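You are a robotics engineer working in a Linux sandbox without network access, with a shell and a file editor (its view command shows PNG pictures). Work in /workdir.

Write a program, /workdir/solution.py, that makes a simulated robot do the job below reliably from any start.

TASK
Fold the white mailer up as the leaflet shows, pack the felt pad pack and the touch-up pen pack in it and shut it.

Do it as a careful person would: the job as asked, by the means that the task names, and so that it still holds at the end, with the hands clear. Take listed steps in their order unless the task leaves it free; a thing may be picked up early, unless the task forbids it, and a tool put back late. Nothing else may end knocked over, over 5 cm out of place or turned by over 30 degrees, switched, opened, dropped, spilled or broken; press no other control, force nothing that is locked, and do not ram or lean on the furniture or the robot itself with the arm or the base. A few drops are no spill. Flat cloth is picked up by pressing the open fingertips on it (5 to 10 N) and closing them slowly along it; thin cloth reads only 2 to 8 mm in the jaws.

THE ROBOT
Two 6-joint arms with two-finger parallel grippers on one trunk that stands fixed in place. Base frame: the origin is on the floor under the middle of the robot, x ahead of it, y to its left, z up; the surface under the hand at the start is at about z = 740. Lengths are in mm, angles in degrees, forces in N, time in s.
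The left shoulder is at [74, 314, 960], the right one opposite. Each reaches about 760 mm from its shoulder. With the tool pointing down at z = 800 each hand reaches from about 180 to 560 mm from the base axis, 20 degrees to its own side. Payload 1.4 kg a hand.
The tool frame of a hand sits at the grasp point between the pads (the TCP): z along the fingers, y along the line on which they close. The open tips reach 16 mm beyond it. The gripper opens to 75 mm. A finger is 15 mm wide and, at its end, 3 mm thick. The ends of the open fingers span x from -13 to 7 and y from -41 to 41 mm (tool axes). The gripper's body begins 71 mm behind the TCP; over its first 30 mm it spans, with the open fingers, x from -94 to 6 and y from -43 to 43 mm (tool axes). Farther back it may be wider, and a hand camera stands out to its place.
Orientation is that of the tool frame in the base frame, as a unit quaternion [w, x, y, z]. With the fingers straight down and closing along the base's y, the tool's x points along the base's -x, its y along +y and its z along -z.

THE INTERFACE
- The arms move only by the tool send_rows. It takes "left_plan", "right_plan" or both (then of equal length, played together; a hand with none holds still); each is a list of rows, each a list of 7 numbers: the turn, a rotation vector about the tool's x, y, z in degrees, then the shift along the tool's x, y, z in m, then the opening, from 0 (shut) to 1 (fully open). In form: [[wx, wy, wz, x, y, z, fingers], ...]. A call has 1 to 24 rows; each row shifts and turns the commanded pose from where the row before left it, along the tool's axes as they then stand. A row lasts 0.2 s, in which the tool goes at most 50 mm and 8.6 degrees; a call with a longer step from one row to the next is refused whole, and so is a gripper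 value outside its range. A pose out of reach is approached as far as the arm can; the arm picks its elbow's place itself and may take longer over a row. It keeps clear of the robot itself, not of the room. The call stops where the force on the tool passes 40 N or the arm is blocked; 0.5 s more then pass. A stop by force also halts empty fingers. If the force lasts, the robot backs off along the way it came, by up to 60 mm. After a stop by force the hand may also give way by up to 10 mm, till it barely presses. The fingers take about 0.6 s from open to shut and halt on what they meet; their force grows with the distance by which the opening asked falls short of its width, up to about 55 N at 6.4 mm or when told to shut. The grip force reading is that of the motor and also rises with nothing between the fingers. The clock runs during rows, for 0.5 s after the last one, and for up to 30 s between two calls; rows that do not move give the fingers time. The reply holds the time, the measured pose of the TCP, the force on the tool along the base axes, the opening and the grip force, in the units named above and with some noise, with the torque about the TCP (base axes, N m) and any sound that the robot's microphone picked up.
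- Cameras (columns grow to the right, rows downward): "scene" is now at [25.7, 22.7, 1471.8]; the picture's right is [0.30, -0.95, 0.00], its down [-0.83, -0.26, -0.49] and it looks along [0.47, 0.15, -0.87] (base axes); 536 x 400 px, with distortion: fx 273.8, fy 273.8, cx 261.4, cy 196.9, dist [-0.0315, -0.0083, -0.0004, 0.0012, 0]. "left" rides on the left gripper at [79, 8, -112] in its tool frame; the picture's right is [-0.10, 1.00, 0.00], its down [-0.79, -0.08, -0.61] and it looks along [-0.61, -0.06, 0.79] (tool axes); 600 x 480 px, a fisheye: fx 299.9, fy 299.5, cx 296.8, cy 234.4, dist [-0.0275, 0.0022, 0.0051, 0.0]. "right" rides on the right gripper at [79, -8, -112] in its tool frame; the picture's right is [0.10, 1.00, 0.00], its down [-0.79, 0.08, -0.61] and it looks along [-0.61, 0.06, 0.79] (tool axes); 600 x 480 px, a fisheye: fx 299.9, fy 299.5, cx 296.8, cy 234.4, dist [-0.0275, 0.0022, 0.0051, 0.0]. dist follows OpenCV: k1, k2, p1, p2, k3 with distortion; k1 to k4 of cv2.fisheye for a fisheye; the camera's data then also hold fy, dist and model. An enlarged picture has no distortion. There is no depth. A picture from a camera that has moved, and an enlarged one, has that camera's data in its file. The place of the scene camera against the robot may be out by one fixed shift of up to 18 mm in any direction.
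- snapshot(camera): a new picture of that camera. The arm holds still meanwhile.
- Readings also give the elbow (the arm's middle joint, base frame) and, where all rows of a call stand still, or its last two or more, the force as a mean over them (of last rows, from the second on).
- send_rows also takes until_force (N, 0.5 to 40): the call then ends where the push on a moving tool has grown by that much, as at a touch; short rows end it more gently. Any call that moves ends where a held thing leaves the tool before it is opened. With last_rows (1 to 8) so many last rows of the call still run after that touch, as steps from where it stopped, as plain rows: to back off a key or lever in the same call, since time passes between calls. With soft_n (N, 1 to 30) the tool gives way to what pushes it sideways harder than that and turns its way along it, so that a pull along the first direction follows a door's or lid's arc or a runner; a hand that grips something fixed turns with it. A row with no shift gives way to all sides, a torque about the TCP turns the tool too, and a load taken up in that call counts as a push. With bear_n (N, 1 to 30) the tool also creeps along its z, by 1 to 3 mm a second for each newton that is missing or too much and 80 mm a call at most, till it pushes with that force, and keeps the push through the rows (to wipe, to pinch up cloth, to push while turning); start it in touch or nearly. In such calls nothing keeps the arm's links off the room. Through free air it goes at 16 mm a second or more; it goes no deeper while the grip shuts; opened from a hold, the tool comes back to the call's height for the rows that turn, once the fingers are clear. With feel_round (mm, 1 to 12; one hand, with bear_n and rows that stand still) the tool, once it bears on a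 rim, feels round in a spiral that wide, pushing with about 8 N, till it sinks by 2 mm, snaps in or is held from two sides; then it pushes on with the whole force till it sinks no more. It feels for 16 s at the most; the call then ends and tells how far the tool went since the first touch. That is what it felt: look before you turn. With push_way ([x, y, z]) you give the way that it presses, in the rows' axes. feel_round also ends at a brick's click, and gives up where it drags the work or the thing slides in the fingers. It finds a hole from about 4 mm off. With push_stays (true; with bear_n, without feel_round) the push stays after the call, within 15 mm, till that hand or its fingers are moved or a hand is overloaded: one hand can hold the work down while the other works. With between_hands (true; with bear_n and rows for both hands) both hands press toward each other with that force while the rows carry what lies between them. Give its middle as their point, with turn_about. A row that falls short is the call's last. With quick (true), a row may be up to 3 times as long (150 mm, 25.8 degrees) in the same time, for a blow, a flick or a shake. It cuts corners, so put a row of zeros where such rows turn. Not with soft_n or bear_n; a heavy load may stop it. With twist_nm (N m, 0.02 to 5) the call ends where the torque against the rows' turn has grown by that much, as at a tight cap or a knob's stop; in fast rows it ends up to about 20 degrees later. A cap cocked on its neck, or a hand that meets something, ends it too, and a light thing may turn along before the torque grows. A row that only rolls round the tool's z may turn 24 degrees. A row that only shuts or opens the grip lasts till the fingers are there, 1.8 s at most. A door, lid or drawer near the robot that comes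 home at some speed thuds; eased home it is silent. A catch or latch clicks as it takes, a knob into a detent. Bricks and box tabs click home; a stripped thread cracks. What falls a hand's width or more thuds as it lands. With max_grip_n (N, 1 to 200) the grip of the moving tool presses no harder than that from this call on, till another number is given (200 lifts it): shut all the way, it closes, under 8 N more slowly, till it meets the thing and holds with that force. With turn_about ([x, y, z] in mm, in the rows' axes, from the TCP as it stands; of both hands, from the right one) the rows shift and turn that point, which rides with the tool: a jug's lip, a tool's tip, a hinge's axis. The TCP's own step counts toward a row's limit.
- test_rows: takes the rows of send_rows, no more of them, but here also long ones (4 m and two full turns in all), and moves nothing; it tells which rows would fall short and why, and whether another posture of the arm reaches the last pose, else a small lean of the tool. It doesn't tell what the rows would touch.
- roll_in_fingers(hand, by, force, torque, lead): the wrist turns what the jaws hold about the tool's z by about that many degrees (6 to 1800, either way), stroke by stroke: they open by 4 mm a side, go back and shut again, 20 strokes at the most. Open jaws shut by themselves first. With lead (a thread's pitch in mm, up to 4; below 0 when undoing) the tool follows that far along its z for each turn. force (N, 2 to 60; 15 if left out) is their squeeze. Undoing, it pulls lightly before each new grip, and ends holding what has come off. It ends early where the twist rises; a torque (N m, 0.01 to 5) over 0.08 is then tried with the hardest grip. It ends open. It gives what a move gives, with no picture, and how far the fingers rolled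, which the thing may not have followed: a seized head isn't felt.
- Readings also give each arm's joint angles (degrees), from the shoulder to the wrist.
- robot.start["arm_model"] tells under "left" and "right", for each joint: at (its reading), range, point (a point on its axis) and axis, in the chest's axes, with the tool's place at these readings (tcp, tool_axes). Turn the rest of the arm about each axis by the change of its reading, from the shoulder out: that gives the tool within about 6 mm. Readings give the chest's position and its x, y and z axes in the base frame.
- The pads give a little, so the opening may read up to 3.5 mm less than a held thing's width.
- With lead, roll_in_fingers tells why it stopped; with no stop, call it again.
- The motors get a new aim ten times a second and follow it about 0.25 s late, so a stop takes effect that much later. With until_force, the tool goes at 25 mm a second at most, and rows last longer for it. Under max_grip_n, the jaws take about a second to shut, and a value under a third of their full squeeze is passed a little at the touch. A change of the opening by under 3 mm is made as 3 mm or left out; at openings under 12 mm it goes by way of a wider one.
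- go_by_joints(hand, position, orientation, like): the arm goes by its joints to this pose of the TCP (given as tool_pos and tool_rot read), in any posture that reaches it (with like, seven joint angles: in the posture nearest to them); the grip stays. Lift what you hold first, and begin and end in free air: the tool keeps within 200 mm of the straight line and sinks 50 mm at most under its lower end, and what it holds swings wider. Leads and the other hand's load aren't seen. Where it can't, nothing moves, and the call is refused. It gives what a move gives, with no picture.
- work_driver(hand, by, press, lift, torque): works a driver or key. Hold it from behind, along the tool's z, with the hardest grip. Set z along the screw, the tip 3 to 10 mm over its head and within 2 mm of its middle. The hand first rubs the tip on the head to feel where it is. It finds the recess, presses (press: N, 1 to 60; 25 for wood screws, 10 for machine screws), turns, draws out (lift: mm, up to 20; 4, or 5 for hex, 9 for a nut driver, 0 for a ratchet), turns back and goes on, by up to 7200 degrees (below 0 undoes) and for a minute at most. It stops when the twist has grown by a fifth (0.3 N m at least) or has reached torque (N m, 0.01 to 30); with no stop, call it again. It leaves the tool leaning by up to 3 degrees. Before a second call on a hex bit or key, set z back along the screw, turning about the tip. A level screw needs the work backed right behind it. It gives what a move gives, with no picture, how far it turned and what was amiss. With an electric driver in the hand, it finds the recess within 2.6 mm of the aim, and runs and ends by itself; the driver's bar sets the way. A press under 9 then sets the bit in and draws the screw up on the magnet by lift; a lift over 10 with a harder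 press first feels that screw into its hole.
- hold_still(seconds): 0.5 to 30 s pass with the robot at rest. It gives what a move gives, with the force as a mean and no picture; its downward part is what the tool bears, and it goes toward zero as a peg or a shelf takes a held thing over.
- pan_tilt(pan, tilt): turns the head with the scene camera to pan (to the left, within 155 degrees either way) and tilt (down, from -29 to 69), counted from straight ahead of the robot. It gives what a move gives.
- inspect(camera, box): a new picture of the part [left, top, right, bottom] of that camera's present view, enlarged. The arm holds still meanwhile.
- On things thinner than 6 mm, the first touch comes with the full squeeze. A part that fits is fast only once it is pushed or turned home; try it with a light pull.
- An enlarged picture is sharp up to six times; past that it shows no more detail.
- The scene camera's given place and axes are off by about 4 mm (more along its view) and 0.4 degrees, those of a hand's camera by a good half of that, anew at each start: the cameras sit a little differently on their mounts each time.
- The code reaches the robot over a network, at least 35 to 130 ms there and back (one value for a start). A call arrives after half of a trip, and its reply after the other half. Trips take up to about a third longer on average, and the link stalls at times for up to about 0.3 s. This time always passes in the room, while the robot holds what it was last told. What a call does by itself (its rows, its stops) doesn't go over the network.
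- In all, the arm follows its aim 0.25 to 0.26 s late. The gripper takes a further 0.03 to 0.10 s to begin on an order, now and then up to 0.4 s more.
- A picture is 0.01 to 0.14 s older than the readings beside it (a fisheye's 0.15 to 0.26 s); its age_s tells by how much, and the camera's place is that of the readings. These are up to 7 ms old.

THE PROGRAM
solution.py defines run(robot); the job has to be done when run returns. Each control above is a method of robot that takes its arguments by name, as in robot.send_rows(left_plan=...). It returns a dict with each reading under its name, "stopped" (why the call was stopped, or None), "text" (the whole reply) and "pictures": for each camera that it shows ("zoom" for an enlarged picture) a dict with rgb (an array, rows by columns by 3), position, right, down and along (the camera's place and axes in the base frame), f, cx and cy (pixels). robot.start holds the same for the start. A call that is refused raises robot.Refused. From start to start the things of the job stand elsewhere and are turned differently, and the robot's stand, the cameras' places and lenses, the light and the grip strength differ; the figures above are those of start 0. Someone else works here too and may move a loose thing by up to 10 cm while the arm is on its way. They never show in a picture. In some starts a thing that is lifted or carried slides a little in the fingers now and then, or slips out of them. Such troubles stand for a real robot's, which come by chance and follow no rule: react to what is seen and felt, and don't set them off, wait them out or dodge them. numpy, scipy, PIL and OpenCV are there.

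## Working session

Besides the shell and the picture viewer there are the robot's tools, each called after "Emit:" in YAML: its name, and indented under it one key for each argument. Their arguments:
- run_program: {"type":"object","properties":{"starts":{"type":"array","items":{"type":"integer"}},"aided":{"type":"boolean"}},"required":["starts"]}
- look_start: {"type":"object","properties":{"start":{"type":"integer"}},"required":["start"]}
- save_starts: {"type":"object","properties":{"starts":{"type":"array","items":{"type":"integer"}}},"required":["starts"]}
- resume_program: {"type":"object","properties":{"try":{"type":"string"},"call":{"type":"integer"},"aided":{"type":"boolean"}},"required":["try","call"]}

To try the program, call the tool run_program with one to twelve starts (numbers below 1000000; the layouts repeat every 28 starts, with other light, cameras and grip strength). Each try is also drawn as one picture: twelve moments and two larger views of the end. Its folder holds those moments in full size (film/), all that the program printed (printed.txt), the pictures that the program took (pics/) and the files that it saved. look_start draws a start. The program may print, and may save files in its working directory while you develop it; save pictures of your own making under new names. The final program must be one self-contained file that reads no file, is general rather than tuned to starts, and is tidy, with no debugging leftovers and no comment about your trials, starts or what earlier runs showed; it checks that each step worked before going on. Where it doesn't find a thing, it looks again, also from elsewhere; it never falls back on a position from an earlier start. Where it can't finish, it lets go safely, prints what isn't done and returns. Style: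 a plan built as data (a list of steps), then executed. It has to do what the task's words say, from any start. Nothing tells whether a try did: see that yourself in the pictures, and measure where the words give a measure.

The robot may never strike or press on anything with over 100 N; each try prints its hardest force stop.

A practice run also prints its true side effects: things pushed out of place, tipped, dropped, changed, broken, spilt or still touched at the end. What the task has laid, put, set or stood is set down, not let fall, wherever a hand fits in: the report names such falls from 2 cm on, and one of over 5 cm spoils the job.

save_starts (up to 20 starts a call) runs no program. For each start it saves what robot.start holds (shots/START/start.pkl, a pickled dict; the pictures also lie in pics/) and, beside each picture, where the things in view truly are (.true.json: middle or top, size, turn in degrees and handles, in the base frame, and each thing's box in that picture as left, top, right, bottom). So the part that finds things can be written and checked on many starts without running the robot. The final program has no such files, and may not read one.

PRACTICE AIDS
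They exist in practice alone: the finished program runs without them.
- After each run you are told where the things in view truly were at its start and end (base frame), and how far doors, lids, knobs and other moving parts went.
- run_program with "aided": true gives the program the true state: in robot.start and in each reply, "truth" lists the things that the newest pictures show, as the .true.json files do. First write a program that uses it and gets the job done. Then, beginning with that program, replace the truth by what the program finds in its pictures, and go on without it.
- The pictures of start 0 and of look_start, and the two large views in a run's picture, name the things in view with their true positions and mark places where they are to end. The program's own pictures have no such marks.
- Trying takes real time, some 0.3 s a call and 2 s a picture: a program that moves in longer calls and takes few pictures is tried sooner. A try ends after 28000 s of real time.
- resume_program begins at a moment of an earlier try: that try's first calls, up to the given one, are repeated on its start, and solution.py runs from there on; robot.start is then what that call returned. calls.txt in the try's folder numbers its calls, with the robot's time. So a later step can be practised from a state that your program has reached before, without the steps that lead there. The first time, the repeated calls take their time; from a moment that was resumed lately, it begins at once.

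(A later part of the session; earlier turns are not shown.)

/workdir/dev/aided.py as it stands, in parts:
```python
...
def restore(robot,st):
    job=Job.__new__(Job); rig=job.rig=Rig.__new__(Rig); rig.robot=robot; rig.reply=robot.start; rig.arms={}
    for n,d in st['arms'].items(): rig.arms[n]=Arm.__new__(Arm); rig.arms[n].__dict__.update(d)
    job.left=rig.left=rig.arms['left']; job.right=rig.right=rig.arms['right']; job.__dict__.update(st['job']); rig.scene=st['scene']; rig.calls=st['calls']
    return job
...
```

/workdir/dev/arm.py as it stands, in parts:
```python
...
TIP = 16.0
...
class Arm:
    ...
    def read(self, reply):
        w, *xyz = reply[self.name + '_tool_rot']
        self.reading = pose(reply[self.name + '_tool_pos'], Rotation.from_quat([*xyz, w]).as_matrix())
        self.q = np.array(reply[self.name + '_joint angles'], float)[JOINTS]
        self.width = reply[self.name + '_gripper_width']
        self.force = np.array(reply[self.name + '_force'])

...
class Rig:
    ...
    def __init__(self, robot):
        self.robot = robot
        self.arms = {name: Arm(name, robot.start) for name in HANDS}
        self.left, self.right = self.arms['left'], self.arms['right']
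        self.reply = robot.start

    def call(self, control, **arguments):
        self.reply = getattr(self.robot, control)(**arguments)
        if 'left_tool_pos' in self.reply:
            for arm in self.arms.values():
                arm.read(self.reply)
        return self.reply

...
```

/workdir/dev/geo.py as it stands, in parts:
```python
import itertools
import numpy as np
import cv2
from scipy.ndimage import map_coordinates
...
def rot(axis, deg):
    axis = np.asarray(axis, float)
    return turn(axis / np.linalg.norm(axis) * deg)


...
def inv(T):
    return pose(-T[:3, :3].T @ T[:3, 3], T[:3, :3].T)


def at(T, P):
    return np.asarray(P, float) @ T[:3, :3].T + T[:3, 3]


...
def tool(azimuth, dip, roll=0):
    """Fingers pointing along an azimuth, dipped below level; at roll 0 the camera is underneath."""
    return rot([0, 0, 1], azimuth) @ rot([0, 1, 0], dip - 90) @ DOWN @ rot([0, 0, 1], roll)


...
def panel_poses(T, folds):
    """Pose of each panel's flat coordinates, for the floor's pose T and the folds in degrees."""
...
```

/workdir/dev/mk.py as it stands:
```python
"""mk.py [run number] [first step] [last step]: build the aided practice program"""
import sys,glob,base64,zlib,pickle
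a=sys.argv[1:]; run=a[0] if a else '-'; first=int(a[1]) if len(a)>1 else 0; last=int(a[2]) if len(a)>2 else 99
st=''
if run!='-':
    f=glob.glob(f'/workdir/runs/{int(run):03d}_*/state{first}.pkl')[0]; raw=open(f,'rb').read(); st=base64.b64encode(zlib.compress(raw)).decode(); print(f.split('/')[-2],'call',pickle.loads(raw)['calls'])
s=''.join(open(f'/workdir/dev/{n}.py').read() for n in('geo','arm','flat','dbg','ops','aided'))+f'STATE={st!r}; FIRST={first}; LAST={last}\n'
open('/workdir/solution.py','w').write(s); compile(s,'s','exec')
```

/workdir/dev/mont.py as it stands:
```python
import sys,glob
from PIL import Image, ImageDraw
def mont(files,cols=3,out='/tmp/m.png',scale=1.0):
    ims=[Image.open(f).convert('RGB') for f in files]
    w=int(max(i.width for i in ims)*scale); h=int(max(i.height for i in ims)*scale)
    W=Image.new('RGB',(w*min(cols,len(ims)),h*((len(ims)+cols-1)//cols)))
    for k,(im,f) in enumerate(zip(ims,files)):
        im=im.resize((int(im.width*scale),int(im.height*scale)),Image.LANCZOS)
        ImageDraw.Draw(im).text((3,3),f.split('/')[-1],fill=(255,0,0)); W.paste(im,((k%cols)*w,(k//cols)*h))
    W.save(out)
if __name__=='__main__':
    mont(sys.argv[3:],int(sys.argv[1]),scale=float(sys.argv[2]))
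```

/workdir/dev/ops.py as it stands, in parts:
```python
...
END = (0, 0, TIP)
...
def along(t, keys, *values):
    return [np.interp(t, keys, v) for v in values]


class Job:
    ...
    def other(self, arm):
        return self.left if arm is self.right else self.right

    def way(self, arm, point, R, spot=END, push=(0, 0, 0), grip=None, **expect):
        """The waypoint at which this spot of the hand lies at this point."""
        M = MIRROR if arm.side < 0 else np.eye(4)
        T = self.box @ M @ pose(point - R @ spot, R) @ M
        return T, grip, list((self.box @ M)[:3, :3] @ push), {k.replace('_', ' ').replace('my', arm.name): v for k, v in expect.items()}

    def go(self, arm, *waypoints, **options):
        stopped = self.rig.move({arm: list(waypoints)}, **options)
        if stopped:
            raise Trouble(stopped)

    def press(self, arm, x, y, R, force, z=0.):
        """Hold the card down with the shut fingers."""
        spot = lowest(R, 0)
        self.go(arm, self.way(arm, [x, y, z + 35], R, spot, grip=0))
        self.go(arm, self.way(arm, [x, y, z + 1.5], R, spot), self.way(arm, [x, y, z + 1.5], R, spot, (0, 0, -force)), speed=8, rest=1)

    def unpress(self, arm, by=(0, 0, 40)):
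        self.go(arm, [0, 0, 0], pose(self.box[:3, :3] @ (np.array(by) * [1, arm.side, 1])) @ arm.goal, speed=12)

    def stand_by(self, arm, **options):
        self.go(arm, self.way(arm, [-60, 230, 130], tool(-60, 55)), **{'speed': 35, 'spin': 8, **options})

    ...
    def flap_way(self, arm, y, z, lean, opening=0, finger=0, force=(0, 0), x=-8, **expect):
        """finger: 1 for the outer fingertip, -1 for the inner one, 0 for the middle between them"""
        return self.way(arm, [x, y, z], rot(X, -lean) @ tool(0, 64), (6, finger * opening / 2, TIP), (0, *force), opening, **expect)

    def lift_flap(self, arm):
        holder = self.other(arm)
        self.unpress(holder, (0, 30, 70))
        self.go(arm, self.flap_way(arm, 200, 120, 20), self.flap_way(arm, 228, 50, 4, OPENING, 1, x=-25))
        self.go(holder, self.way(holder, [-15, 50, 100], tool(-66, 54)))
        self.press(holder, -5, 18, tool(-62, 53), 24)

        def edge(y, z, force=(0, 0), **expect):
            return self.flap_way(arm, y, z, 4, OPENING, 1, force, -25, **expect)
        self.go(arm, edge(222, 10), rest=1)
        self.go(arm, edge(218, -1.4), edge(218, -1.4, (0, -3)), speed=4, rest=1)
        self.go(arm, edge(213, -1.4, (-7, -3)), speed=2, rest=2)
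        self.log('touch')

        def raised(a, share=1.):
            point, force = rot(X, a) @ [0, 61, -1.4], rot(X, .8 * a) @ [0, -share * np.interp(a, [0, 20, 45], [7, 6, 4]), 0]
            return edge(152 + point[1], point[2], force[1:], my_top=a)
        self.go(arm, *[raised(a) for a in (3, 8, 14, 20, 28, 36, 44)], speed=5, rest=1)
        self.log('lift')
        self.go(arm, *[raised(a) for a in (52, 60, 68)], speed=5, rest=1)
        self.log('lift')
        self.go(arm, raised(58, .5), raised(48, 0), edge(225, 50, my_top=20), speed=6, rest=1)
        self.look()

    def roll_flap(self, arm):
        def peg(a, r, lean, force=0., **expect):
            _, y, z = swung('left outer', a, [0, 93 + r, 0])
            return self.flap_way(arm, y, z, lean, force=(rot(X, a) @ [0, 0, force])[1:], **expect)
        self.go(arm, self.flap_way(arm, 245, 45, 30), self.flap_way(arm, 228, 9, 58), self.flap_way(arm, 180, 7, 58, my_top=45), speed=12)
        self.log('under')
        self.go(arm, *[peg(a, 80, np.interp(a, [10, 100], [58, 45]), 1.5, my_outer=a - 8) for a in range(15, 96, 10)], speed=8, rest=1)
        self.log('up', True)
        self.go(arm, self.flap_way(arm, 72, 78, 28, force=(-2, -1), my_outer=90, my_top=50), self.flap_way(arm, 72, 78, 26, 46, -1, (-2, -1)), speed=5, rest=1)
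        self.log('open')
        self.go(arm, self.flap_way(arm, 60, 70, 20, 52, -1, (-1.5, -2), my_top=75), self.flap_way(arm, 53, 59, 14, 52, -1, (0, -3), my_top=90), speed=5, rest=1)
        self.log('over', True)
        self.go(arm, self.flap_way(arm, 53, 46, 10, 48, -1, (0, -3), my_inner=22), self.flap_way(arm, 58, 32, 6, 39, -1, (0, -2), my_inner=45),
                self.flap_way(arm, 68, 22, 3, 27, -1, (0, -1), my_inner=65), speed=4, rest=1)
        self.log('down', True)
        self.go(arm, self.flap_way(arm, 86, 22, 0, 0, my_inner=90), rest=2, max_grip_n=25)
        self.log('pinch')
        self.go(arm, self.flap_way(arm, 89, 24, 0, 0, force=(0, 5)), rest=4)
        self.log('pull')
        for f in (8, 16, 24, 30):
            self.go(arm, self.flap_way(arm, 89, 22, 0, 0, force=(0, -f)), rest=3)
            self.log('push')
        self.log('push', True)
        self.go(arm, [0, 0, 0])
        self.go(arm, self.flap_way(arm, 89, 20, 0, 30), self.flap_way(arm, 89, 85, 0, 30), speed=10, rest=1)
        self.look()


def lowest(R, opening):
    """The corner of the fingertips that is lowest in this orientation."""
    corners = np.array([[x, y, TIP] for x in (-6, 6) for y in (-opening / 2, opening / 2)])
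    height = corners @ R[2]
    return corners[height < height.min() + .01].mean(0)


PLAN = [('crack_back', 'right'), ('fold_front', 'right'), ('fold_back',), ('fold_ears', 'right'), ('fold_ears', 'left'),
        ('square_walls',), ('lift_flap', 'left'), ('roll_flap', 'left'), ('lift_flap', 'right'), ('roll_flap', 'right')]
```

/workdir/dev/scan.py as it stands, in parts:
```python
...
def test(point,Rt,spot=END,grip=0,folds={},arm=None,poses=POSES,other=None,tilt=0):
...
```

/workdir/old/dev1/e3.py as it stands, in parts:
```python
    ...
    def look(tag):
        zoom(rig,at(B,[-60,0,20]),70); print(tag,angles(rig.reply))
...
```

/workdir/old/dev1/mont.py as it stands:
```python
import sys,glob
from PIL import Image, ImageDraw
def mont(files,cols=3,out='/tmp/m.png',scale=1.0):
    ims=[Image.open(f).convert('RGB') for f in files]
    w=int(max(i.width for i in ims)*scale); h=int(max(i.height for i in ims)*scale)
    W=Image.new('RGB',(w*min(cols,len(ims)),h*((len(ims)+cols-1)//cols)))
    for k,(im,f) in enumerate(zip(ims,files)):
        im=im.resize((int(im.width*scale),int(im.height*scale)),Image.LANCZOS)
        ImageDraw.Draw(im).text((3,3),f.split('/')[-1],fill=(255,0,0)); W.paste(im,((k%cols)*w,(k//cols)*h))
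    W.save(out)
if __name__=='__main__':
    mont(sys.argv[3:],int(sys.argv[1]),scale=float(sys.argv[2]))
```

Emit:
resume_program:
  try: "043_start6"
  call: 130
  aided: true

```text
start 6: the program ran to its end; ended at 337 s after 20 calls; force stops 0; side effects: ck box is still touched; picture: runs/045_start6/film.png
truly, at the start (base frame, mm): white mailer middle [450.0, -18.0, 741.0], turned -83.0 degrees; felt pad pack middle [523.0, -311.0, 748.0], turned -80.0 degrees; white mailer inside top [454.0, -18.0, 743.0], turned -83.0 degrees; touch-up pen pack middle [541.0, 303.0, 748.0], turned -81.0 degrees; white mailer right front ear middle [385.0, -139.0, 741.0], turned to -0.0 degrees (shut 90.0, open 0.0); white mailer front wall middle [370.0, -28.0, 741.0], turned to 0.0 degrees (shut 90.0, open 0.0); white mailer right outer wall middle [464.0, -140.0, 741.0], turned to -0.0 degrees (shut 90.0, open 0.0); white mailer right wall top middle [468.0, -172.0, 741.0], turned to -0.0 degrees (shut 90.0, open 0.0); white mailer right inner wall middle [472.0, -203.0, 741.0], turned to -0.0 degrees (shut 90.0, open 0.0); white mailer left front ear middle [359.0, 84.0, 741.0], turned to -0.0 degrees (shut 90.0, open 0.0); white mailer right back ear middle [542.0, -121.0, 741.0], turned to 0.0 degrees (shut 90.0, open 0.0); white mailer back wall middle [530.0, -9.0, 741.0], turned to -0.0 degrees (shut 90.0, open 0.0); white mailer left outer wall middle [436.0, 103.0, 741.0], turned to -0.0 degrees (shut 90.0, open 0.0); white mailer left wall top middle [432.0, 135.0, 741.0], turned to -0.0 degrees (shut 90.0, open 0.0); white mailer left back ear middle [516.0, 102.0, 741.0], turned to 0.0 degrees (shut 90.0, open 0.0); white mailer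 right lid wing middle [621.0, -102.0, 741.0], turned to 0.0 degrees (shut 90.0, open 0.0)
truly, at the end (base frame, mm): white mailer middle [457.0, -28.0, 741.0], turned -83.0 degrees; felt pad pack middle [523.0, -311.0, 748.0], turned -80.0 degrees; white mailer inside top [461.0, -28.0, 743.0], turned -83.0 degrees; touch-up pen pack middle [541.0, 303.0, 748.0], turned -81.0 degrees; white mailer left wall top middle [445.0, 61.0, 800.0], turned to 81.9 degrees (shut 90.0, open 0.0); white mailer front wall middle [405.0, -35.0, 770.0], turned to 88.2 degrees (shut 90.0, open 0.0); white mailer left lid wing middle [497.0, 81.0, 850.0], turned to 5.1 degrees (shut 90.0, open 0.0); white mailer right front ear middle [439.0, -120.0, 770.0], turned to 93.5 degrees (shut 90.0, open 0.0); white mailer back wall middle [509.0, -21.0, 771.0], turned to 88.2 degrees (shut 90.0, open 0.0); white mailer left inner wall middle [446.0, 57.0, 772.0], turned to 97.3 degrees (shut 90.0, open 0.0); white mailer left outer wall middle [445.0, 64.0, 771.0], turned to 89.5 degrees (shut 90.0, open 0.0); white mailer right back ear middle [498.0, -112.0, 770.0], turned to 93.8 degrees (shut 90.0, open 0.0); white mailer left front ear middle [416.0, 57.0, 770.0], turned to 89.4 degrees (shut 90.0, open 0.0); white mailer left back ear middle [475.0, 65.0, 770.0], turned to 89.4 degrees (shut 90.0, open 0.0); white mailer right outer wall middle [473.0, -150.0, 742.0], turned to 0.0 degrees (shut 90.0, open 0.0); white mailer lid middle [512.0, -21.0, 849.0], turned to -0.7 degrees (shut 90.0, open 0.0)
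truly, parts that move: white mailer right front ear turns from 90 (shut) to 0 (open) degrees: -0 at the start, -0 to 93.5 on the way, 93.5 at the end; white mailer front wall turns from 90 (shut) to 0 (open) degrees: 0 at the start, 0 to 88.2 on the way, 88.2 at the end; white mailer right outer wall turns from 90 (shut) to 0 (open) degrees: -0 at the start, -0 to -0 on the way, 0 at the end; white mailer right wall top turns from 90 (shut) to 0 (open) degrees: -0 at the start, -0 to 1.2 on the way, 1.2 at the end; white mailer right inner wall turns from 90 (shut) to 0 (open) degrees: -0 at the start, -0 to -0 on the way, -0 at the end; white mailer left front ear turns from 90 (shut) to 0 (open) degrees: -0 at the start, -0 to 93.9 on the way, 89.4 at the end; white mailer right back ear turns from 90 (shut) to 0 (open) degrees: 0 at the start, 0 to 93.9 on the way, 93.8 at the end; white mailer back wall turns from 90 (shut) to 0 (open) degrees: -0 at the start, -0 to 88.2 on the way, 88.2 at the end
== 7 roll_flap ['left'] call 130
  131 under: back=88 front=85 lbe=94 lfe=94 li=4 lo=5 lt=18 rbe=94 rfe=94 @457,-28,741 y7 t0 | l[ -0.7 183.6   7.2]F[-1.  1.  1.]w0
  133 up: back=87 li=2 lo=89 lt=19 lw=9 | l[-1.5 86.  83.4]F[-1.  2.  1.]w0
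  134 open: lbe=96 li=11 lo=91 lt=38 | l[-0.2 87.5 73.7]F[-0.  0.  3.]w46
  136 over: lbe=95 li=12 lo=90 lt=78 | l[-1.4 78.6 55.2]F[-2.  0.  2.]w52
  138 down: back=86 front=86 lbe=89 lfe=89 li=57 lo=89 lt=97 lw=6 | l[-0.  79.1 24.6]F[1. 1. 2.]w27
  139 pinch: front=85 li=69 lt=93 | l[ 0.4 81.3 24.6]F[-1.  2.  1.]w20
  140 pull: lbe=90 lfe=90 li=110 lo=90 lt=70 | l[ 1.2 87.2 27.6]F[-1. -0. -7.]w9
  141 push:  | l[-0.1 88.1 24.7]F[ 1. -2. 14.]w9
  142 push: lt=71 | l[-1.3 88.6 23.4]F[ 0. -1. 21.]w9
    143 {'heard': 'click'}
  143 push: lbe=89 lfe=89 li=100 lt=80 | l[-3.7 92.  19.3]F[-2.  0. 25.]w9
  144 push: back=87 front=88 li=98 lt=82 | l[-5.1 93.4 15.7]F[ 0. -0. 27.]w9
  145 push:  | l[-5.1 93.4 15.7]F[ 0. -0. 27.]w9
  look [457.  -28.4] front=88 back=88 lfe=89 lbe=89 lw=5 lo=90 lt=82 li=97 rfe=94 rbe=94 rw=6
== end call 150
```

```bash
cd /workdir/dev
python3 - <<'E'
s=open('ops.py').read()
a=s.index("        for f in (8, 16, 24, 30):"); b=s.index("        self.go(arm, self.flap_way(arm, 89, 20, 0, 30)")
s=s[:a]+"""        self.rig.heard.clear()
        for force in (16, 24, 30):
            self.go(arm, self.flap_way(arm, 88, 22, 0, 0, force=(0, -force)), rest=3)
            self.log('push')
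            if 'click' in self.rig.heard:
                break
        self.go(arm, [0, 0, 0])
"""+s[b:]
open('ops.py','w').write(s)
s=open('arm.py').read()
s=s.replace("        self.reply = robot.start\n","        self.reply, self.heard = robot.start, set()\n").replace("        if 'left_tool_pos' in self.reply:","        self.heard.update(re.findall(r'\\w+', self.reply.get('heard', '')))\n        if 'left_tool_pos' in self.reply:")
open('arm.py','w').write(s)
s=open('geo.py').read()
s=s.replace("import itertools\n","import itertools\nimport re\n")
open('geo.py','w').write(s)
s=open('aided.py').read()
s=s.replace("rig.reply=robot.start; rig.arms={}","rig.reply=robot.start; rig.arms={}; rig.heard=set(); rig.moved=[]")
open('aided.py','w').write(s)
E
python3 mk.py 45 8 10
```

```text
045_start6 call 150
```

Emit:
resume_program:
  try: "045_start6"
  call: 150
  aided: true

```text
start 6: the program ran to its end; ended at 393 s after 32 calls; force stops 0; side effects: ck box is still touched; ck box left inner is still touched; picture: runs/046_start6/film.png
truly, at the start (base frame, mm): white mailer middle [450.0, -18.0, 741.0], turned -83.0 degrees; felt pad pack middle [523.0, -311.0, 748.0], turned -80.0 degrees; white mailer inside top [454.0, -18.0, 743.0], turned -83.0 degrees; touch-up pen pack middle [541.0, 303.0, 748.0], turned -81.0 degrees; white mailer right front ear middle [385.0, -139.0, 741.0], turned to -0.0 degrees (shut 90.0, open 0.0); white mailer front wall middle [370.0, -28.0, 741.0], turned to 0.0 degrees (shut 90.0, open 0.0); white mailer right outer wall middle [464.0, -140.0, 741.0], turned to -0.0 degrees (shut 90.0, open 0.0); white mailer right wall top middle [468.0, -172.0, 741.0], turned to -0.0 degrees (shut 90.0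, open 0.0); white mailer right inner wall middle [472.0, -203.0, 741.0], turned to -0.0 degrees (shut 90.0, open 0.0); white mailer left front ear middle [359.0, 84.0, 741.0], turned to -0.0 degrees (shut 90.0, open 0.0); white mailer right back ear middle [542.0, -121.0, 741.0], turned to 0.0 degrees (shut 90.0, open 0.0); white mailer back wall middle [530.0, -9.0, 741.0], turned to -0.0 degrees (shut 90.0, open 0.0); white mailer left outer wall middle [436.0, 103.0, 741.0], turned to -0.0 degrees (shut 90.0, open 0.0); white mailer left wall top middle [432.0, 135.0, 741.0], turned to -0.0 degrees (shut 90.0, open 0.0); white mailer left back ear middle [516.0, 102.0, 741.0], turned to 0.0 degrees (shut 90.0, open 0.0); white mailer right lid wing middle [621.0, -102.0, 741.0], turned to 0.0 degrees (shut 90.0, open 0.0)
truly, at the end (base frame, mm): white mailer middle [447.0, -48.0, 741.0], turned -82.0 degrees; felt pad pack middle [523.0, -311.0, 748.0], turned -80.0 degrees; white mailer inside top [451.0, -47.0, 743.0], turned -82.0 degrees; touch-up pen pack middle [541.0, 303.0, 748.0], turned -81.0 degrees; white mailer left inner wall middle [436.0, 38.0, 772.0], turned to 90.8 degrees (shut 90.0, open 0.0); white mailer left outer wall middle [435.0, 45.0, 771.0], turned to 89.5 degrees (shut 90.0, open 0.0); white mailer left back ear middle [465.0, 45.0, 770.0], turned to 89.4 degrees (shut 90.0, open 0.0); white mailer left front ear middle [406.0, 38.0, 769.0], turned to 89.4 degrees (shut 90.0, open 0.0); white mailer back wall middle [499.0, -41.0, 771.0], turned to 88.5 degrees (shut 90.0, open 0.0); white mailer left wall top middle [435.0, 42.0, 800.0], turned to 88.5 degrees (shut 90.0, open 0.0); white mailer right lid wing middle [513.0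, -143.0, 850.0], turned to 5.9 degrees (shut 90.0, open 0.0); white mailer front wall middle [396.0, -55.0, 770.0], turned to 89.2 degrees (shut 90.0, open 0.0); white mailer right front ear middle [430.0, -141.0, 769.0], turned to 89.1 degrees (shut 90.0, open 0.0); white mailer right back ear middle [488.0, -132.0, 770.0], turned to 93.9 degrees (shut 90.0, open 0.0); white mailer right outer wall middle [463.0, -169.0, 742.0], turned to 0.0 degrees (shut 90.0, open 0.0); white mailer lid middle [502.0, -41.0, 849.0], turned to -1.2 degrees (shut 90.0, open 0.0)
truly, parts that move: white mailer right front ear turns from 90 (shut) to 0 (open) degrees: -0 at the start, -0 to 93.5 on the way, 89.1 at the end; white mailer front wall turns from 90 (shut) to 0 (open) degrees: 0 at the start, 0 to 89.5 on the way, 89.2 at the end; white mailer right outer wall turns from 90 (shut) to 0 (open) degrees: -0 at the start, -0 to -0 on the way, 0 at the end; white mailer right wall top turns from 90 (shut) to 0 (open) degrees: -0 at the start, -0 to 1.2 on the way, -0 at the end; white mailer right inner wall turns from 90 (shut) to 0 (open) degrees: -0 at the start, -0 to 0.3 on the way, 0 at the end; white mailer left front ear turns from 90 (shut) to 0 (open) degrees: -0 at the start, -0 to 93.9 on the way, 89.4 at the end; white mailer right back ear turns from 90 (shut) to 0 (open) degrees: 0 at the start, 0 to 93.9 on the way, 93.9 at the end; white mailer back wall turns from 90 (shut) to 0 (open) degrees: -0 at the start, -0 to 88.7 on the way, 88.5 at the end
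== 8 lift_flap ['right'] call 150
  158 touch: back=89 front=88 lbe=89 lfe=89 li=91 lo=90 lt=88 rbe=94 rfe=77 @446,-47,741 y7 t0 | r[ -19.  -170.7    5.2]F[ 1. -3.  4.]w75
  159 lift: rfe=82 | r[ -22.8 -150.8   44.2]F[-1.  0. -1.]w75
  160 lift: rw=6 | r[ -23.8 -133.9   59.5]F[1. 0. 1.]w75
  look [446.2 -47.4] front=88 back=89 lfe=89 lbe=89 lw=5 lo=90 lt=88 li=91 rfe=82 rbe=94 rw=6
== 9 roll_flap ['right'] call 164
  165 under:  | r[  -3.3 -183.4    8.6]F[ 1. -1. -2.]w0
  167 up:  | r[ -4.3 -85.7  82.8]F[ 0. -0. -1.]w0
  168 open:  | r[ -4.3 -90.3  72.2]F[-1. -0.  0.]w46
  170 over: @446,-48,741 | r[ -8.2 -81.5  53.1]F[-0. -0.  1.]w50
  172 down: rfe=83 | r[ -4.3 -82.5  23.2]F[-1. -1.  0.]w27
  173 pinch: rfe=90 | r[ -2.8 -86.9  25. ]F[-0. -2. -0.]w2
  174 pull: rfe=89 @447,-48,742 y8 | r[ -0.3 -89.9  27.2]F[ 0.  0. -9.]w2
  175 push: front=89 @447,-48,741 | r[ -4.7 -87.6  21.5]F[ 2.  0. 15.]w2
  176 push: front=90 | r[ -6.3 -88.5  19.5]F[-1. -0. 21.]w2
  177 push:  | r[ -9.1 -90.2  16.3]F[ 2.  0. 24.]w2
  look [447.  -47.8] front=89 back=88 lfe=89 lbe=89 lw=5 lo=90 lt=88 li=91 rfe=89 rbe=94 rw=6
== end call 182
```

```bash
cd /workdir/dev; python3 - <<'E'
s=open('ops.py').read()
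s=s.replace("""        self.unpress(holder, (0, 30, 70))
        self.go(arm, self.flap_way(arm, 200, 120, 20)""","""        self.rise(holder)
        self.rise(arm)
        self.go(arm, self.flap_way(arm, 200, 120, 20)""")
s=s.replace("""    def stand_by(""","""    def rise(self, arm, height=90):
        self.unpress(arm, (0, 0, max(0., height - at(inv(self.box) @ arm.goal, END)[2])))

    def stand_by(""")
open('ops.py','w').write(s)
E
python3 dry.py 8 8 457 -28 7 l:3| cut -c1-170; python3 mk.py 45 8 10
```

```text
8 lift_flap ['right'] row 1001
   line 187 rows 1004-1016: Lbracket/Rbody:0@1016 Lm5/Rm5:1@1016 
rows 1105
045_start6 call 150
```

Emit:
resume_program:
  try: "045_start6"
  call: 150
  aided: true

```text
start 6: the program ran to its end; ended at 393 s after 32 calls; force stops 0; side effects: ck box is still touched; picture: runs/047_start6/film.png
truly, at the start (base frame, mm): white mailer middle [450.0, -18.0, 741.0], turned -83.0 degrees; felt pad pack middle [523.0, -311.0, 748.0], turned -80.0 degrees; white mailer inside top [454.0, -18.0, 743.0], turned -83.0 degrees; touch-up pen pack middle [541.0, 303.0, 748.0], turned -81.0 degrees; white mailer right front ear middle [385.0, -139.0, 741.0], turned to -0.0 degrees (shut 90.0, open 0.0); white mailer front wall middle [370.0, -28.0, 741.0], turned to 0.0 degrees (shut 90.0, open 0.0); white mailer right outer wall middle [464.0, -140.0, 741.0], turned to -0.0 degrees (shut 90.0, open 0.0); white mailer right wall top middle [468.0, -172.0, 741.0], turned to -0.0 degrees (shut 90.0, open 0.0); white mailer right inner wall middle [472.0, -203.0, 741.0], turned to -0.0 degrees (shut 90.0, open 0.0); white mailer left front ear middle [359.0, 84.0, 741.0], turned to -0.0 degrees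 (shut 90.0, open 0.0); white mailer right back ear middle [542.0, -121.0, 741.0], turned to 0.0 degrees (shut 90.0, open 0.0); white mailer back wall middle [530.0, -9.0, 741.0], turned to -0.0 degrees (shut 90.0, open 0.0); white mailer left outer wall middle [436.0, 103.0, 741.0], turned to -0.0 degrees (shut 90.0, open 0.0); white mailer left wall top middle [432.0, 135.0, 741.0], turned to -0.0 degrees (shut 90.0, open 0.0); white mailer left back ear middle [516.0, 102.0, 741.0], turned to 0.0 degrees (shut 90.0, open 0.0); white mailer right lid wing middle [621.0, -102.0, 741.0], turned to 0.0 degrees (shut 90.0, open 0.0)
truly, at the end (base frame, mm): white mailer middle [457.0, -28.0, 741.0], turned -83.0 degrees; felt pad pack middle [523.0, -311.0, 748.0], turned -80.0 degrees; white mailer inside top [461.0, -28.0, 743.0], turned -83.0 degrees; touch-up pen pack middle [541.0, 303.0, 748.0], turned -81.0 degrees; white mailer right wall top middle [469.0, -118.0, 800.0], turned to 80.4 degrees (shut 90.0, open 0.0); white mailer front wall middle [406.0, -35.0, 770.0], turned to 89.2 degrees (shut 90.0, open 0.0); white mailer left inner wall middle [446.0, 58.0, 772.0], turned to 97.3 degrees (shut 90.0, open 0.0); white mailer right lid wing middle [523.0, -124.0, 850.0], turned to 4.7 degrees (shut 90.0, open 0.0); white mailer back wall middle [509.0, -21.0, 771.0], turned to 89.1 degrees (shut 90.0, open 0.0); white mailer left outer wall middle [445.0, 65.0, 771.0], turned to 89.6 degrees (shut 90.0, open 0.0); white mailer left front ear middle [417.0, 57.0, 769.0], turned to 89.4 degrees (shut 90.0, open 0.0); white mailer right inner wall middle [469.0, -114.0, 772.0], turned to 98.8 degrees (shut 90.0, open 0.0); white mailer right outer wall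 middle [469.0, -121.0, 771.0], turned to 89.6 degrees (shut 90.0, open 0.0); white mailer left wall top middle [446.0, 61.0, 800.0], turned to 81.9 degrees (shut 90.0, open 0.0); white mailer right front ear middle [440.0, -121.0, 769.0], turned to 89.4 degrees (shut 90.0, open 0.0); white mailer lid middle [511.0, -21.0, 849.0], turned to -1.3 degrees (shut 90.0, open 0.0)
truly, parts that move: white mailer right front ear turns from 90 (shut) to 0 (open) degrees: -0 at the start, -0 to 93.6 on the way, 89.4 at the end; white mailer front wall turns from 90 (shut) to 0 (open) degrees: 0 at the start, 0 to 89.2 on the way, 89.2 at the end; white mailer right outer wall turns from 90 (shut) to 0 (open) degrees: -0 at the start, -0 to 90.5 on the way, 89.6 at the end; white mailer right wall top turns from 90 (shut) to 0 (open) degrees: -0 at the start, -0 to 98.6 on the way, 80.4 at the end; white mailer right inner wall turns from 90 (shut) to 0 (open) degrees: -0 at the start, -0 to 110.2 on the way, 98.8 at the end; white mailer left front ear turns from 90 (shut) to 0 (open) degrees: -0 at the start, -0 to 89.4 on the way, 89.4 at the end; white mailer right back ear turns from 90 (shut) to 0 (open) degrees: 0 at the start, 0 to 93.9 on the way, 89.4 at the end; white mailer back wall turns from 90 (shut) to 0 (open) degrees: -0 at the start, -0 to 89.1 on the way, 89.1 at the end
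== 8 lift_flap ['right'] call 150
  159 touch: back=88 front=88 lfe=89 li=97 lo=90 lt=82 rbe=94 rfe=94 @457,-28,741 y7 t0 | r[ -23.  -171.3    2.5]F[-1. -4.  5.]w75
  160 lift: ri=10 ro=11 rt=11 | r[ -22.6 -161.9   43.9]F[ 2. -4. -0.]w75
  161 lift: ri=15 ro=4 rt=39 rw=6 | r[ -23.1 -144.6   57. ]F[ 0. -3.  1.]w75
  look [457.  -28.2] front=88 back=88 lfe=89 lbe=89 lw=5 lo=90 lt=82 li=97 rfe=94 rbe=94 rw=6 rt=16
== 9 roll_flap ['right'] call 165
  166 under: ri=3 rt=21 | r[  -2.4 -184.2    6.5]F[ 2. -2.  0.]w0
  168 up: ri=5 ro=86 rt=25 | r[ -2.9 -86.8  81. ]F[ 2. -2. -1.]w0
  169 open: ri=10 ro=90 rt=38 | r[ -1.5 -88.3  74.1]F[2. 0. 3.]w46
  171 over: ri=11 rt=78 | r[ -2.3 -79.1  54.9]F[-1. -1.  2.]w52
  173 down: rbe=93 rfe=93 ri=54 rt=99 rw=4 | r[ -0.3 -79.4  25. ]F[2. 1. 2.]w27
  174 pinch: rbe=91 rfe=91 ri=62 ro=89 rt=98 rw=5 | r[ -0.4 -81.1  24.9]F[-1. -2. -1.]w21
  175 pull: rbe=90 rfe=90 ri=110 ro=90 rt=70 | r[  0.6 -87.9  28.7]F[ 5.  2. -7.]w9
  176 push: ri=108 rt=72 | r[ -3.8 -87.3  23.1]F[-1. -0. 21.]w9
    177 {'heard': 'click'}
  177 push: back=89 front=89 ri=100 rt=81 | r[ -6.8 -89.8  19.7]F[-2. -0. 25.]w9
  look [457.  -28.4] front=89 back=89 lfe=89 lbe=89 lw=5 lo=90 lt=82 li=97 rfe=89 rbe=89 rw=5 ro=90 rt=80 ri=99
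== end call 182
```

```bash
cd /workdir/dev; cat > t.py <<'E'
from scan import *
TRAY={'front':89,'back':89,**{s+k:90 for s in('left ','right ') for k in('front ear','back ear','outer','top','inner')}}
def lidpt(lam,t,s,y,off=0):
    return at(panel_poses(np.eye(4),{**TRAY,'lid':lam,'tuck':t})['tuck'],[208.4+s,y,off])
for arm in (L,R):
  for flip in (0,180):
    for dl in (30,45,62,75,90):
        out=[]
        for t in (0,30,60,75,90,105,120):
            Rt=rot(Y,-t)@tool(-90,dl,-flip)
            jm,j,d=test(lidpt(0,t,14,40),Rt,(0,0,TIP),grip=3,folds={**TRAY,'tuck':t},arm=arm)
            d={k:v for k,v in d.items() if not(k[0][:3] in('tip','fin') and k[1]=='tuck')}
            k=min(d,key=d.get) if d else None
            out.append((f'{j}:{jm:.0f}' if jm>0 else 'x'+j)+(f' {k[0][:4]}/{k[1][-4:]}{d[k]:.0f}' if k and d[k]<10 else ''))
        print(arm.name[0],flip,dl,' | '.join(out))
E
python3 t.py
```

```text
l 0 30 J5:29 | J5:33 | J3:34 | J4:11 | xJ4 | xJ4 | xJ4
l 0 45 J4:26 | J6:43 | J3:31 | J4:11 | xJ4 | xJ4 | xJ3
l 0 62 J4:11 | J6:48 | J3:33 | J4:15 | xJ4 | xJ4 | xJ3
l 0 75 xJ3 | J6:52 | J3:39 | J4:22 | xJ4 | xJ4 | xJ3
l 0 90 xJ3 | J4:43 | J5:46 | J4:33 | xJ4 | xJ4 | xJ4
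l 180 30 J6:7 fing/wing2 | J6:11 fing/wing2 | J6:19 fing/wing2 | J4:18 carr/wing0 | xJ4 | xJ4 | xJ4
l 180 45 J6:10 | J6:12 | J6:18 | J4:16 | xJ4 | xJ4 | xJ4
l 180 62 J6:8 | J6:9 | J6:16 | J4:14 | xJ4 | xJ4 | xJ3
l 180 75 J6:5 | J6:5 | J6:12 | J4:15 | xJ4 | xJ4 | xJ3
l 180 90 xJ4 | xJ6 | J6:5 | J6:15 | xJ4 | xJ4 | xJ3
r 0 30 J5:31 | J5:40 | J4:35 | J4:11 | xJ4 | xJ4 | xJ4
r 0 45 J4:32 | J6:52 | J3:38 | J4:14 | xJ4 | xJ4 | xJ3
r 0 62 xJ3 | J6:55 | J3:43 | J4:21 | xJ4 | xJ4 | xJ3
r 0 75 xJ3 | J4:51 | J6:49 | J4:30 | xJ4 | xJ4 | xJ3
r 0 90 xJ4 | J4:28 | J5:42 | J5:33 | J4:3 | xJ4 | xJ4
r 180 30 xJ6 | J6:1 fing/wing2 | J6:14 fing/wing2 | J4:18 carr/wing0 | J4:1 carr/wing-3 | xJ4 | xJ4
r 180 45 xJ6 | J6:3 | J6:14 | J4:16 | xJ4 | xJ4 | xJ4
r 180 62 xJ6 | J6:1 | J6:11 | J4:16 | xJ4 | xJ4 | xJ3
r 180 75 xJ6 | xJ6 | J6:7 | J6:16 | xJ4 | xJ4 | xJ3
r 180 90 xJ4 | xJ6 | xJ6 | J6:10 | xJ4 | xJ4 | xJ3
```

```bash
cd /workdir/dev; python3 - <<'E'
s=open('ops.py').read()
s=s.replace('''

def lowest(R, opening):''','''
    def frame(self, panel, **folds):
        return panel_poses(np.eye(4), {**self.folds, **{k.replace('_', ' '): v for k, v in folds.items()}})[panel]

    def hold_corner(self, arm):
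        self.rise(arm)
        R = rot(X, -45) @ tool(0, 60)
        self.go(arm, self.way(arm, [-50, 120, 110], R, grip=0))
        self.press(arm, -40, 86, R, 14, z=60)

    def fold_tuck(self, arm):
        self.hold_corner(self.other(arm))
        self.rise(arm)
        tilt = self.folds['back'] + self.folds['lid'] - 90

        def tuck(a, opening=0, s=34, y=35, turn=None, force=0., finger=0, **expect):
            F = self.frame('tuck', tuck=a)
            R = rot(Y, -tilt - (a if turn is None else turn)) @ tool(-90, 45)
            return self.way(arm, at(F, [208.4 + s, y, -1.5 * finger]), R, (6, finger * opening / 2, TIP), F[:3, 2] * force, opening, **{'tuck': a, **expect})
        self.go(arm, self.way(arm, [0, 170, 200], tool(-85, 45)), tuck(0, 36, 75, 100), tuck(0, 36), speed=14)
        self.go(arm, tuck(0), rest=3, max_grip_n=40)
        self.log('pinch')
        self.go(arm, *[tuck(a) for a in range(12, 73, 12)], speed=7, rest=1)
        self.log('turned', True)
        self.go(arm, tuck(74, 20, 35, turn=68, force=2, finger=1), tuck(80, 36, 37, turn=60, force=2.5, finger=1), speed=5, rest=1)
        self.log('open')
        self.go(arm, *[tuck(a, 36, 38, turn=np.interp(a, [80, 140], [60, 68]), force=2.5, finger=1) for a in range(90, 141, 10)], speed=6, rest=1)
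        self.log('pushed', True)
        self.go(arm, *[tuck(a, 36, 40, turn=62, finger=1, tuck=max(a, 75)) for a in range(125, 64, -15)], tuck(60, 36, 85, 70, turn=60, finger=1, tuck=75), speed=9)
        self.look()

    def fold_wing(self, arm):
        if arm is self.right:
            self.rise(arm)
            self.hold_corner(self.left)

        def wing(a, d=36, force=0., wing=None):
            F = self.frame('left wing', left_wing=a)
            R = tool(*along(a, [0, 170], [-86, -45], [25, 25], [0, 30]))
            return self.way(arm, at(F, [109.5 + 44, 81 + d, -7]), R, END, F[:3, 2] * force, 0, my_wing=max(a - 8, 0) if wing is None else wing)
        self.go(arm, self.way(arm, [-10, 175, 130], tool(-80, 30), grip=0), wing(-10, 85), wing(-10))
        self.go(arm, *[wing(a, force=1.5) for a in range(10, 171, 20)], speed=8, rest=2)
        self.log('wing', True)
        self.go(arm, *[wing(a, wing=max(a - 8, 86)) for a in range(150, 69, -20)], wing(60, 80, wing=86), speed=10)
        self.look()

    def shut_lid(self, arm):
        def wedge(lid, tuck, s, gap=0., **expect):
            """The front fingertip on the tuck, s from its crease, and the rear one on the lid."""
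            front, F = at(self.frame('tuck', lid=lid, tuck=tuck), [208.4 + s, 30, -1.5]), self.frame('lid', lid=lid)
            opening = (at(inv(F), front)[2] + 1.5) / -F[0, 2] + gap
            return self.way(arm, front, tool(-90, 48), (6, -opening / 2, TIP), grip=opening, **{'lid': lid, 'tuck': tuck, **expect})
        self.go(arm, self.way(arm, [0, 150, 200], tool(-88, 45)), wedge(0, 50, 40, 12, tuck=75), wedge(0, 70, 36, 10, tuck=75))
        self.go(arm, wedge(2, 90, 35, 3), wedge(8, 108, 34), wedge(16, 116, 33), speed=5, rest=1)
        self.log('wedge', True)
        self.go(arm, *[wedge(a, 116, np.interp(a, [16, 70], [33, 16])) for a in range(24, 57, 8)], speed=6, rest=1)
        self.log('half', True)
        self.go(arm, wedge(64, 116, 18), wedge(72, 112, 14), speed=5, rest=1)
        self.log('in', True)

        def top(lid, force=0.):
            return self.way(arm, at(self.frame('lid', lid=lid), [109.5 + 72, 30, -1.5]), tool(-90, 48), (6, 26, TIP), (0, 0, -force), 52, lid=lid, tuck=200 - lid * 1.22)
        self.go(arm, top(73), top(82, 1), top(90, 3), speed=4, rest=2)
        self.log('down')
        for force in (8, 16):
            self.go(arm, top(90, force), rest=2)
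            self.log('press')
        self.unpress(arm)
        self.rise(self.other(arm), 120)
        self.look()


def lowest(R, opening):''')
s=s.replace("('lift_flap', 'right'), ('roll_flap', 'right')]","('lift_flap', 'right'), ('roll_flap', 'right'),\n        ('fold_tuck', 'left'), ('fold_wing', 'left'), ('fold_wing', 'right'), ('shut_lid', 'right')]")
open('ops.py','w').write(s)
E
python3 dry.py 10 13 457 -28 7 l:4| cut -c1-170;  python3 dry.py 10 13 435 70 0 l:4| cut -c1-170
```

```text
10 fold_tuck ['left'] row 1211
   line 249 rows 1233-1245: Lcarriage-/front:4@1233 
11 fold_wing ['left'] row 1327
   line 278 rows 1346-1365: Ltip-/left wing:-5@1346 Lfinger+/tuck:-2@1363 
   line 280 rows 1366-1380: Lfinger+/tuck:1@1366 
12 fold_wing ['right'] row 1380
   line 277 rows 1415-1436: Rm5/leaflet:-18@1433 rJ4 margin 2
   line 278 rows 1437-1456: Rtip+/right wing:-5@1437 Rfinger-/tuck:-2@1454 
   line 280 rows 1457-1471: Rfinger-/tuck:1@1457 
13 shut_lid ['right'] row 1471
10 fold_tuck ['left'] row 1213
   line 249 rows 1235-1247: Lcarriage-/front:4@1235 
TROUBLE the left arm does not reach [504. 177. 988.] (joints [  5.  46.  38.  87.  45. -83.]) [256, 36]
rows 1247Traceback (most recent call last):
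  File "/workdir/dev/dry.py", line 49, in <module>
    getattr(job,name)(*[job.rig.arms.get(a,a) for a in args])
    ~~~~~~~~~~~~~~~~~^^^^^^^^^^^^^^^^^^^^^^^^^^^^^^^^^^^^^^^^
  File "ops", line 289, in shut_lid
TypeError: Job.shut_lid.<locals>.wedge() got multiple values for argument 'tuck'
```

```bash
cd /workdir/dev; python3 - <<'E'
s=open('ops.py').read()
s=s.replace("self.go(arm, self.way(arm, [0, 170, 200], tool(-85, 45)), tuck(0, 36, 75, 100), tuck(0, 36), speed=14)","self.go(arm, self.way(arm, [0, 170, 170], tool(-80, 40)), tuck(0, 40, 40, 110), tuck(0, 40), speed=14)")
s=s.replace("def wedge(lid, tuck, s, gap=0., **expect):","def wedge(lid, a, s, gap=0., **expect):").replace("self.frame('tuck', lid=lid, tuck=tuck), [208.4 + s, 30","self.frame('tuck', lid=lid, tuck=a), [208.4 + s, 30").replace("**{'lid': lid, 'tuck': tuck, **expect}","**{'lid': lid, 'tuck': a, **expect}")
s=s.replace("tool(*along(a, [0, 170], [-86, -45], [25, 25], [0, 30]))","tool(*along(a, [0, 170], [-76, -45], [28, 24], [0, 40]))").replace("self.way(arm, [-10, 175, 130], tool(-80, 30), grip=0), wing(-10, 85), wing(-10))","self.way(arm, [15, 175, 135], tool(-76, 38), grip=0), wing(-18, 75), wing(-18))").replace("[109.5 + 44, 81 + d, -7]","[109.5 + 41, 81 + d, -7]")
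s=s.replace("self.way(arm, [0, 150, 200], tool(-88, 45)), wedge(0, 50, 40, 12, tuck=75)","self.way(arm, [-10, 140, 175], tool(-80, 42)), self.way(arm, [25, 100, 190], tool(-88, 45), grip=50), wedge(0, 55, 38, 12, tuck=75)")
open('ops.py','w').write(s)
E
python3 dry.py 10 13 457 -28 7 l:4| cut -c1-170;  python3 dry.py 10 13 435 70 0 l:4| cut -c1-170
```

```text
10 fold_tuck ['left'] row 1211
   line 249 rows 1233-1245: Lcarriage-/front:4@1233 
11 fold_wing ['left'] row 1326
   line 277 rows 1327-1343: Lfinger-/left wing:0@1343 
   line 278 rows 1344-1364: Ltip-/left wing:-6@1344 
12 fold_wing ['right'] row 1379
   line 277 rows 1414-1434: Rfinger+/right wing:0@1434 
   line 278 rows 1435-1455: Rtip+/right wing:-6@1435 
13 shut_lid ['right'] row 1470
   line 294 rows 1507-1512: Rfinger+/lid:4@1507 
rows 1548
10 fold_tuck ['left'] row 1213
   line 249 rows 1235-1247: Lcarriage-/front:4@1235 
   line 256 rows 1248-1274:  lJ4 margin 6
11 fold_wing ['left'] row 1328
   line 277 rows 1329-1345: Lfinger-/left wing:0@1345 
   line 278 rows 1346-1366: Ltip-/left wing:-6@1346 
12 fold_wing ['right'] row 1381
   line 277 rows 1416-1436: Rfinger+/right wing:0@1436 
   line 278 rows 1437-1457: Rtip+/right wing:-6@1437 
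13 shut_lid ['right'] row 1472
   line 294 rows 1509-1514: Rfinger+/lid:4@1509 
rows 1550
```

```bash
cd /workdir/dev; python3 mk.py 47 10 14
```

```text
047_start6 call 182
```

Emit:
resume_program:
  try: "047_start6"
  call: 182
  aided: true

```text
start 6: the program ran to its end; ended at 443 s after 28 calls; force stops 0; side effects: none; picture: runs/048_start6/film.png
truly, at the start (base frame, mm): white mailer middle [450.0, -18.0, 741.0], turned -83.0 degrees; felt pad pack middle [523.0, -311.0, 748.0], turned -80.0 degrees; white mailer inside top [454.0, -18.0, 743.0], turned -83.0 degrees; touch-up pen pack middle [541.0, 303.0, 748.0], turned -81.0 degrees; white mailer right front ear middle [385.0, -139.0, 741.0], turned to -0.0 degrees (shut 90.0, open 0.0); white mailer front wall middle [370.0, -28.0, 741.0], turned to 0.0 degrees (shut 90.0, open 0.0); white mailer right outer wall middle [464.0, -140.0, 741.0], turned to -0.0 degrees (shut 90.0, open 0.0); white mailer right wall top middle [468.0, -172.0, 741.0], turned to -0.0 degrees (shut 90.0, open 0.0); white mailer right inner wall middle [472.0, -203.0, 741.0], turned to -0.0 degrees (shut 90.0, open 0.0); white mailer left front ear middle [359.0, 84.0, 741.0], turned to -0.0 degrees (shut 90.0, open 0.0); white mailer right back ear middle [542.0, -121.0, 741.0], turned to 0.0 degrees (shut 90.0, open 0.0); white mailer back wall middle [530.0, -9.0, 741.0], turned to -0.0 degrees (shut 90.0, open 0.0); white mailer left outer wall middle [436.0, 103.0, 741.0], turned to -0.0 degrees (shut 90.0, open 0.0); white mailer left wall top middle [432.0, 135.0, 741.0], turned to -0.0 degrees (shut 90.0, open 0.0); white mailer left back ear middle [516.0, 102.0, 741.0], turned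 to 0.0 degrees (shut 90.0, open 0.0); white mailer right lid wing middle [621.0, -102.0, 741.0], turned to 0.0 degrees (shut 90.0, open 0.0)
truly, at the end (base frame, mm): white mailer middle [384.0, -47.0, 742.0], turned -46.0 degrees; felt pad pack middle [523.0, -311.0, 748.0], turned -80.0 degrees; white mailer inside top [386.0, -44.0, 743.0], turned -46.0 degrees; touch-up pen pack middle [541.0, 303.0, 748.0], turned -81.0 degrees; white mailer left lid wing middle [337.0, 50.0, 847.0], turned to 18.9 degrees (shut 90.0, open 0.0); white mailer right wall top middle [447.0, -111.0, 800.0], turned to 80.5 degrees (shut 90.0, open 0.0); white mailer right lid wing middle [484.0, -93.0, 848.0], turned to 4.8 degrees (shut 90.0, open 0.0); white mailer right front ear middle [426.0, -131.0, 769.0], turned to 89.6 degrees (shut 90.0, open 0.0); white mailer right inner wall middle [444.0, -108.0, 772.0], turned to 98.7 degrees (shut 90.0, open 0.0); white mailer left wall top middle [321.0, 18.0, 799.0], turned to 94.8 degrees (shut 90.0, open 0.0); white mailer right outer wall middle [449.0, -113.0, 771.0], turned to 89.6 degrees (shut 90.0, open 0.0); white mailer left outer wall middle [318.0, 20.0, 771.0], turned to 89.6 degrees (shut 90.0, open 0.0); white mailer left inner wall middle [323.0, 15.0, 771.0], turned to 84.4 degrees (shut 90.0, open 0.0); white mailer left front ear middle [300.0, -3.0, 769.0], turned to 89.6 degrees (shut 90.0, open 0.0); white mailer lid middle [413.0, -18.0, 848.0], turned to 10.7 degrees (shut 90.0, open 0.0); white mailer front wall middle [347.0, -83.0, 770.0], turned to 89.5 degrees (shut 90.0, open 0.0)
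truly, parts that move: white mailer right front ear turns from 90 (shut) to 0 (open) degrees: -0 at the start, -0 to 93.6 on the way, 89.6 at the end; white mailer front wall turns from 90 (shut) to 0 (open) degrees: 0 at the start, 0 to 89.5 on the way, 89.5 at the end; white mailer right outer wall turns from 90 (shut) to 0 (open) degrees: -0 at the start, -0 to 90.5 on the way, 89.6 at the end; white mailer right wall top turns from 90 (shut) to 0 (open) degrees: -0 at the start, -0 to 98.6 on the way, 80.5 at the end; white mailer right inner wall turns from 90 (shut) to 0 (open) degrees: -0 at the start, -0 to 110.2 on the way, 98.7 at the end; white mailer left front ear turns from 90 (shut) to 0 (open) degrees: -0 at the start, -0 to 89.6 on the way, 89.6 at the end; white mailer right back ear turns from 90 (shut) to 0 (open) degrees: 0 at the start, 0 to 93.9 on the way, 89.5 at the end; white mailer back wall turns from 90 (shut) to 0 (open) degrees: -0 at the start, -0 to 91.2 on the way, 91.2 at the end
== 10 fold_tuck ['left'] call 182
  190 pinch: back=89 front=89 lt=82 lw=5 rbe=90 rfe=90 ri=99 ro=90 rt=80 rw=5 @458,-28,741 y7 t0 | 
  192 turned: li=97 lid=2 tuck=69 @460,-29,743 y6 t1 | l[ 17.4  29.4 170.6]F[-1.  2.  3.]w2
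  193 open: lid=7 tuck=54 @460,-29,741 t0 | l[  6.7  31.5 154.3]F[-0.  0.  2.]w36
  195 pushed: tuck=70 @461,-29,744 t3 | l[ 25.9  28.  144.8]F[-1.  0.  7.]w36
  look [428.  -28.8] front=89 back=91 tuck=36 lfe=89 lbe=89 lw=5 lo=90 lt=82 li=97 rfe=90 rbe=90 rw=5 ro=90 rt=80 ri=99
== 11 fold_wing ['left'] call 199
  202 wing: front=90 li=85 lo=90 lt=94 lw=42 lid=26 @429,-43,754 y18 t7 | l[ 57.2  54.3 124. ]F[-3. 11.  9.]w0
  look [395.3 -38. ] front=90 back=91 tuck=36 lfe=90 lbe=89 lw=19 lo=90 lt=95 li=84 rfe=90 rbe=90 rw=5 ro=90 rt=80 ri=99
== 12 fold_wing ['right'] call 206
    209 {'left hand out of reach, approached as far as the arm can': "row 11 (row 11: the arm would meet the robot's body; short by 6.0 mm and 6.0 deg"}
stopped: row 11 (row 11: the arm would meet the robot's body; short by 6.0 mm and 6.0 degrees)
TROUBLE row 11 (row 11: the arm would meet the robot's body; short by 6.0 mm and 6.0 degrees)
  210 end: lfe=90 li=84 lt=95 lw=19 lid=11 @384,-47,742 y44 t0 | l[ -2.3 119.  105.4]F[3. 1. 0.]w0
```

```bash
cd /workdir/runs/048_start6/pics; ls | grep png | tail -12 | tr '\n' ' '; python3 ../../../dev/mont.py 2 0.9 $(ls *zoom.png | tail -10 | sed -n '1p;2p;5p;6p')
```

```text
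223_zoom.png 234_zoom.png 238_zoom.png 240_zoom.png 241_zoom.png 242_zoom.png 245_zoom.png 247_zoom.png 248_zoom.png 249_zoom.png 254_zoom.png 
```

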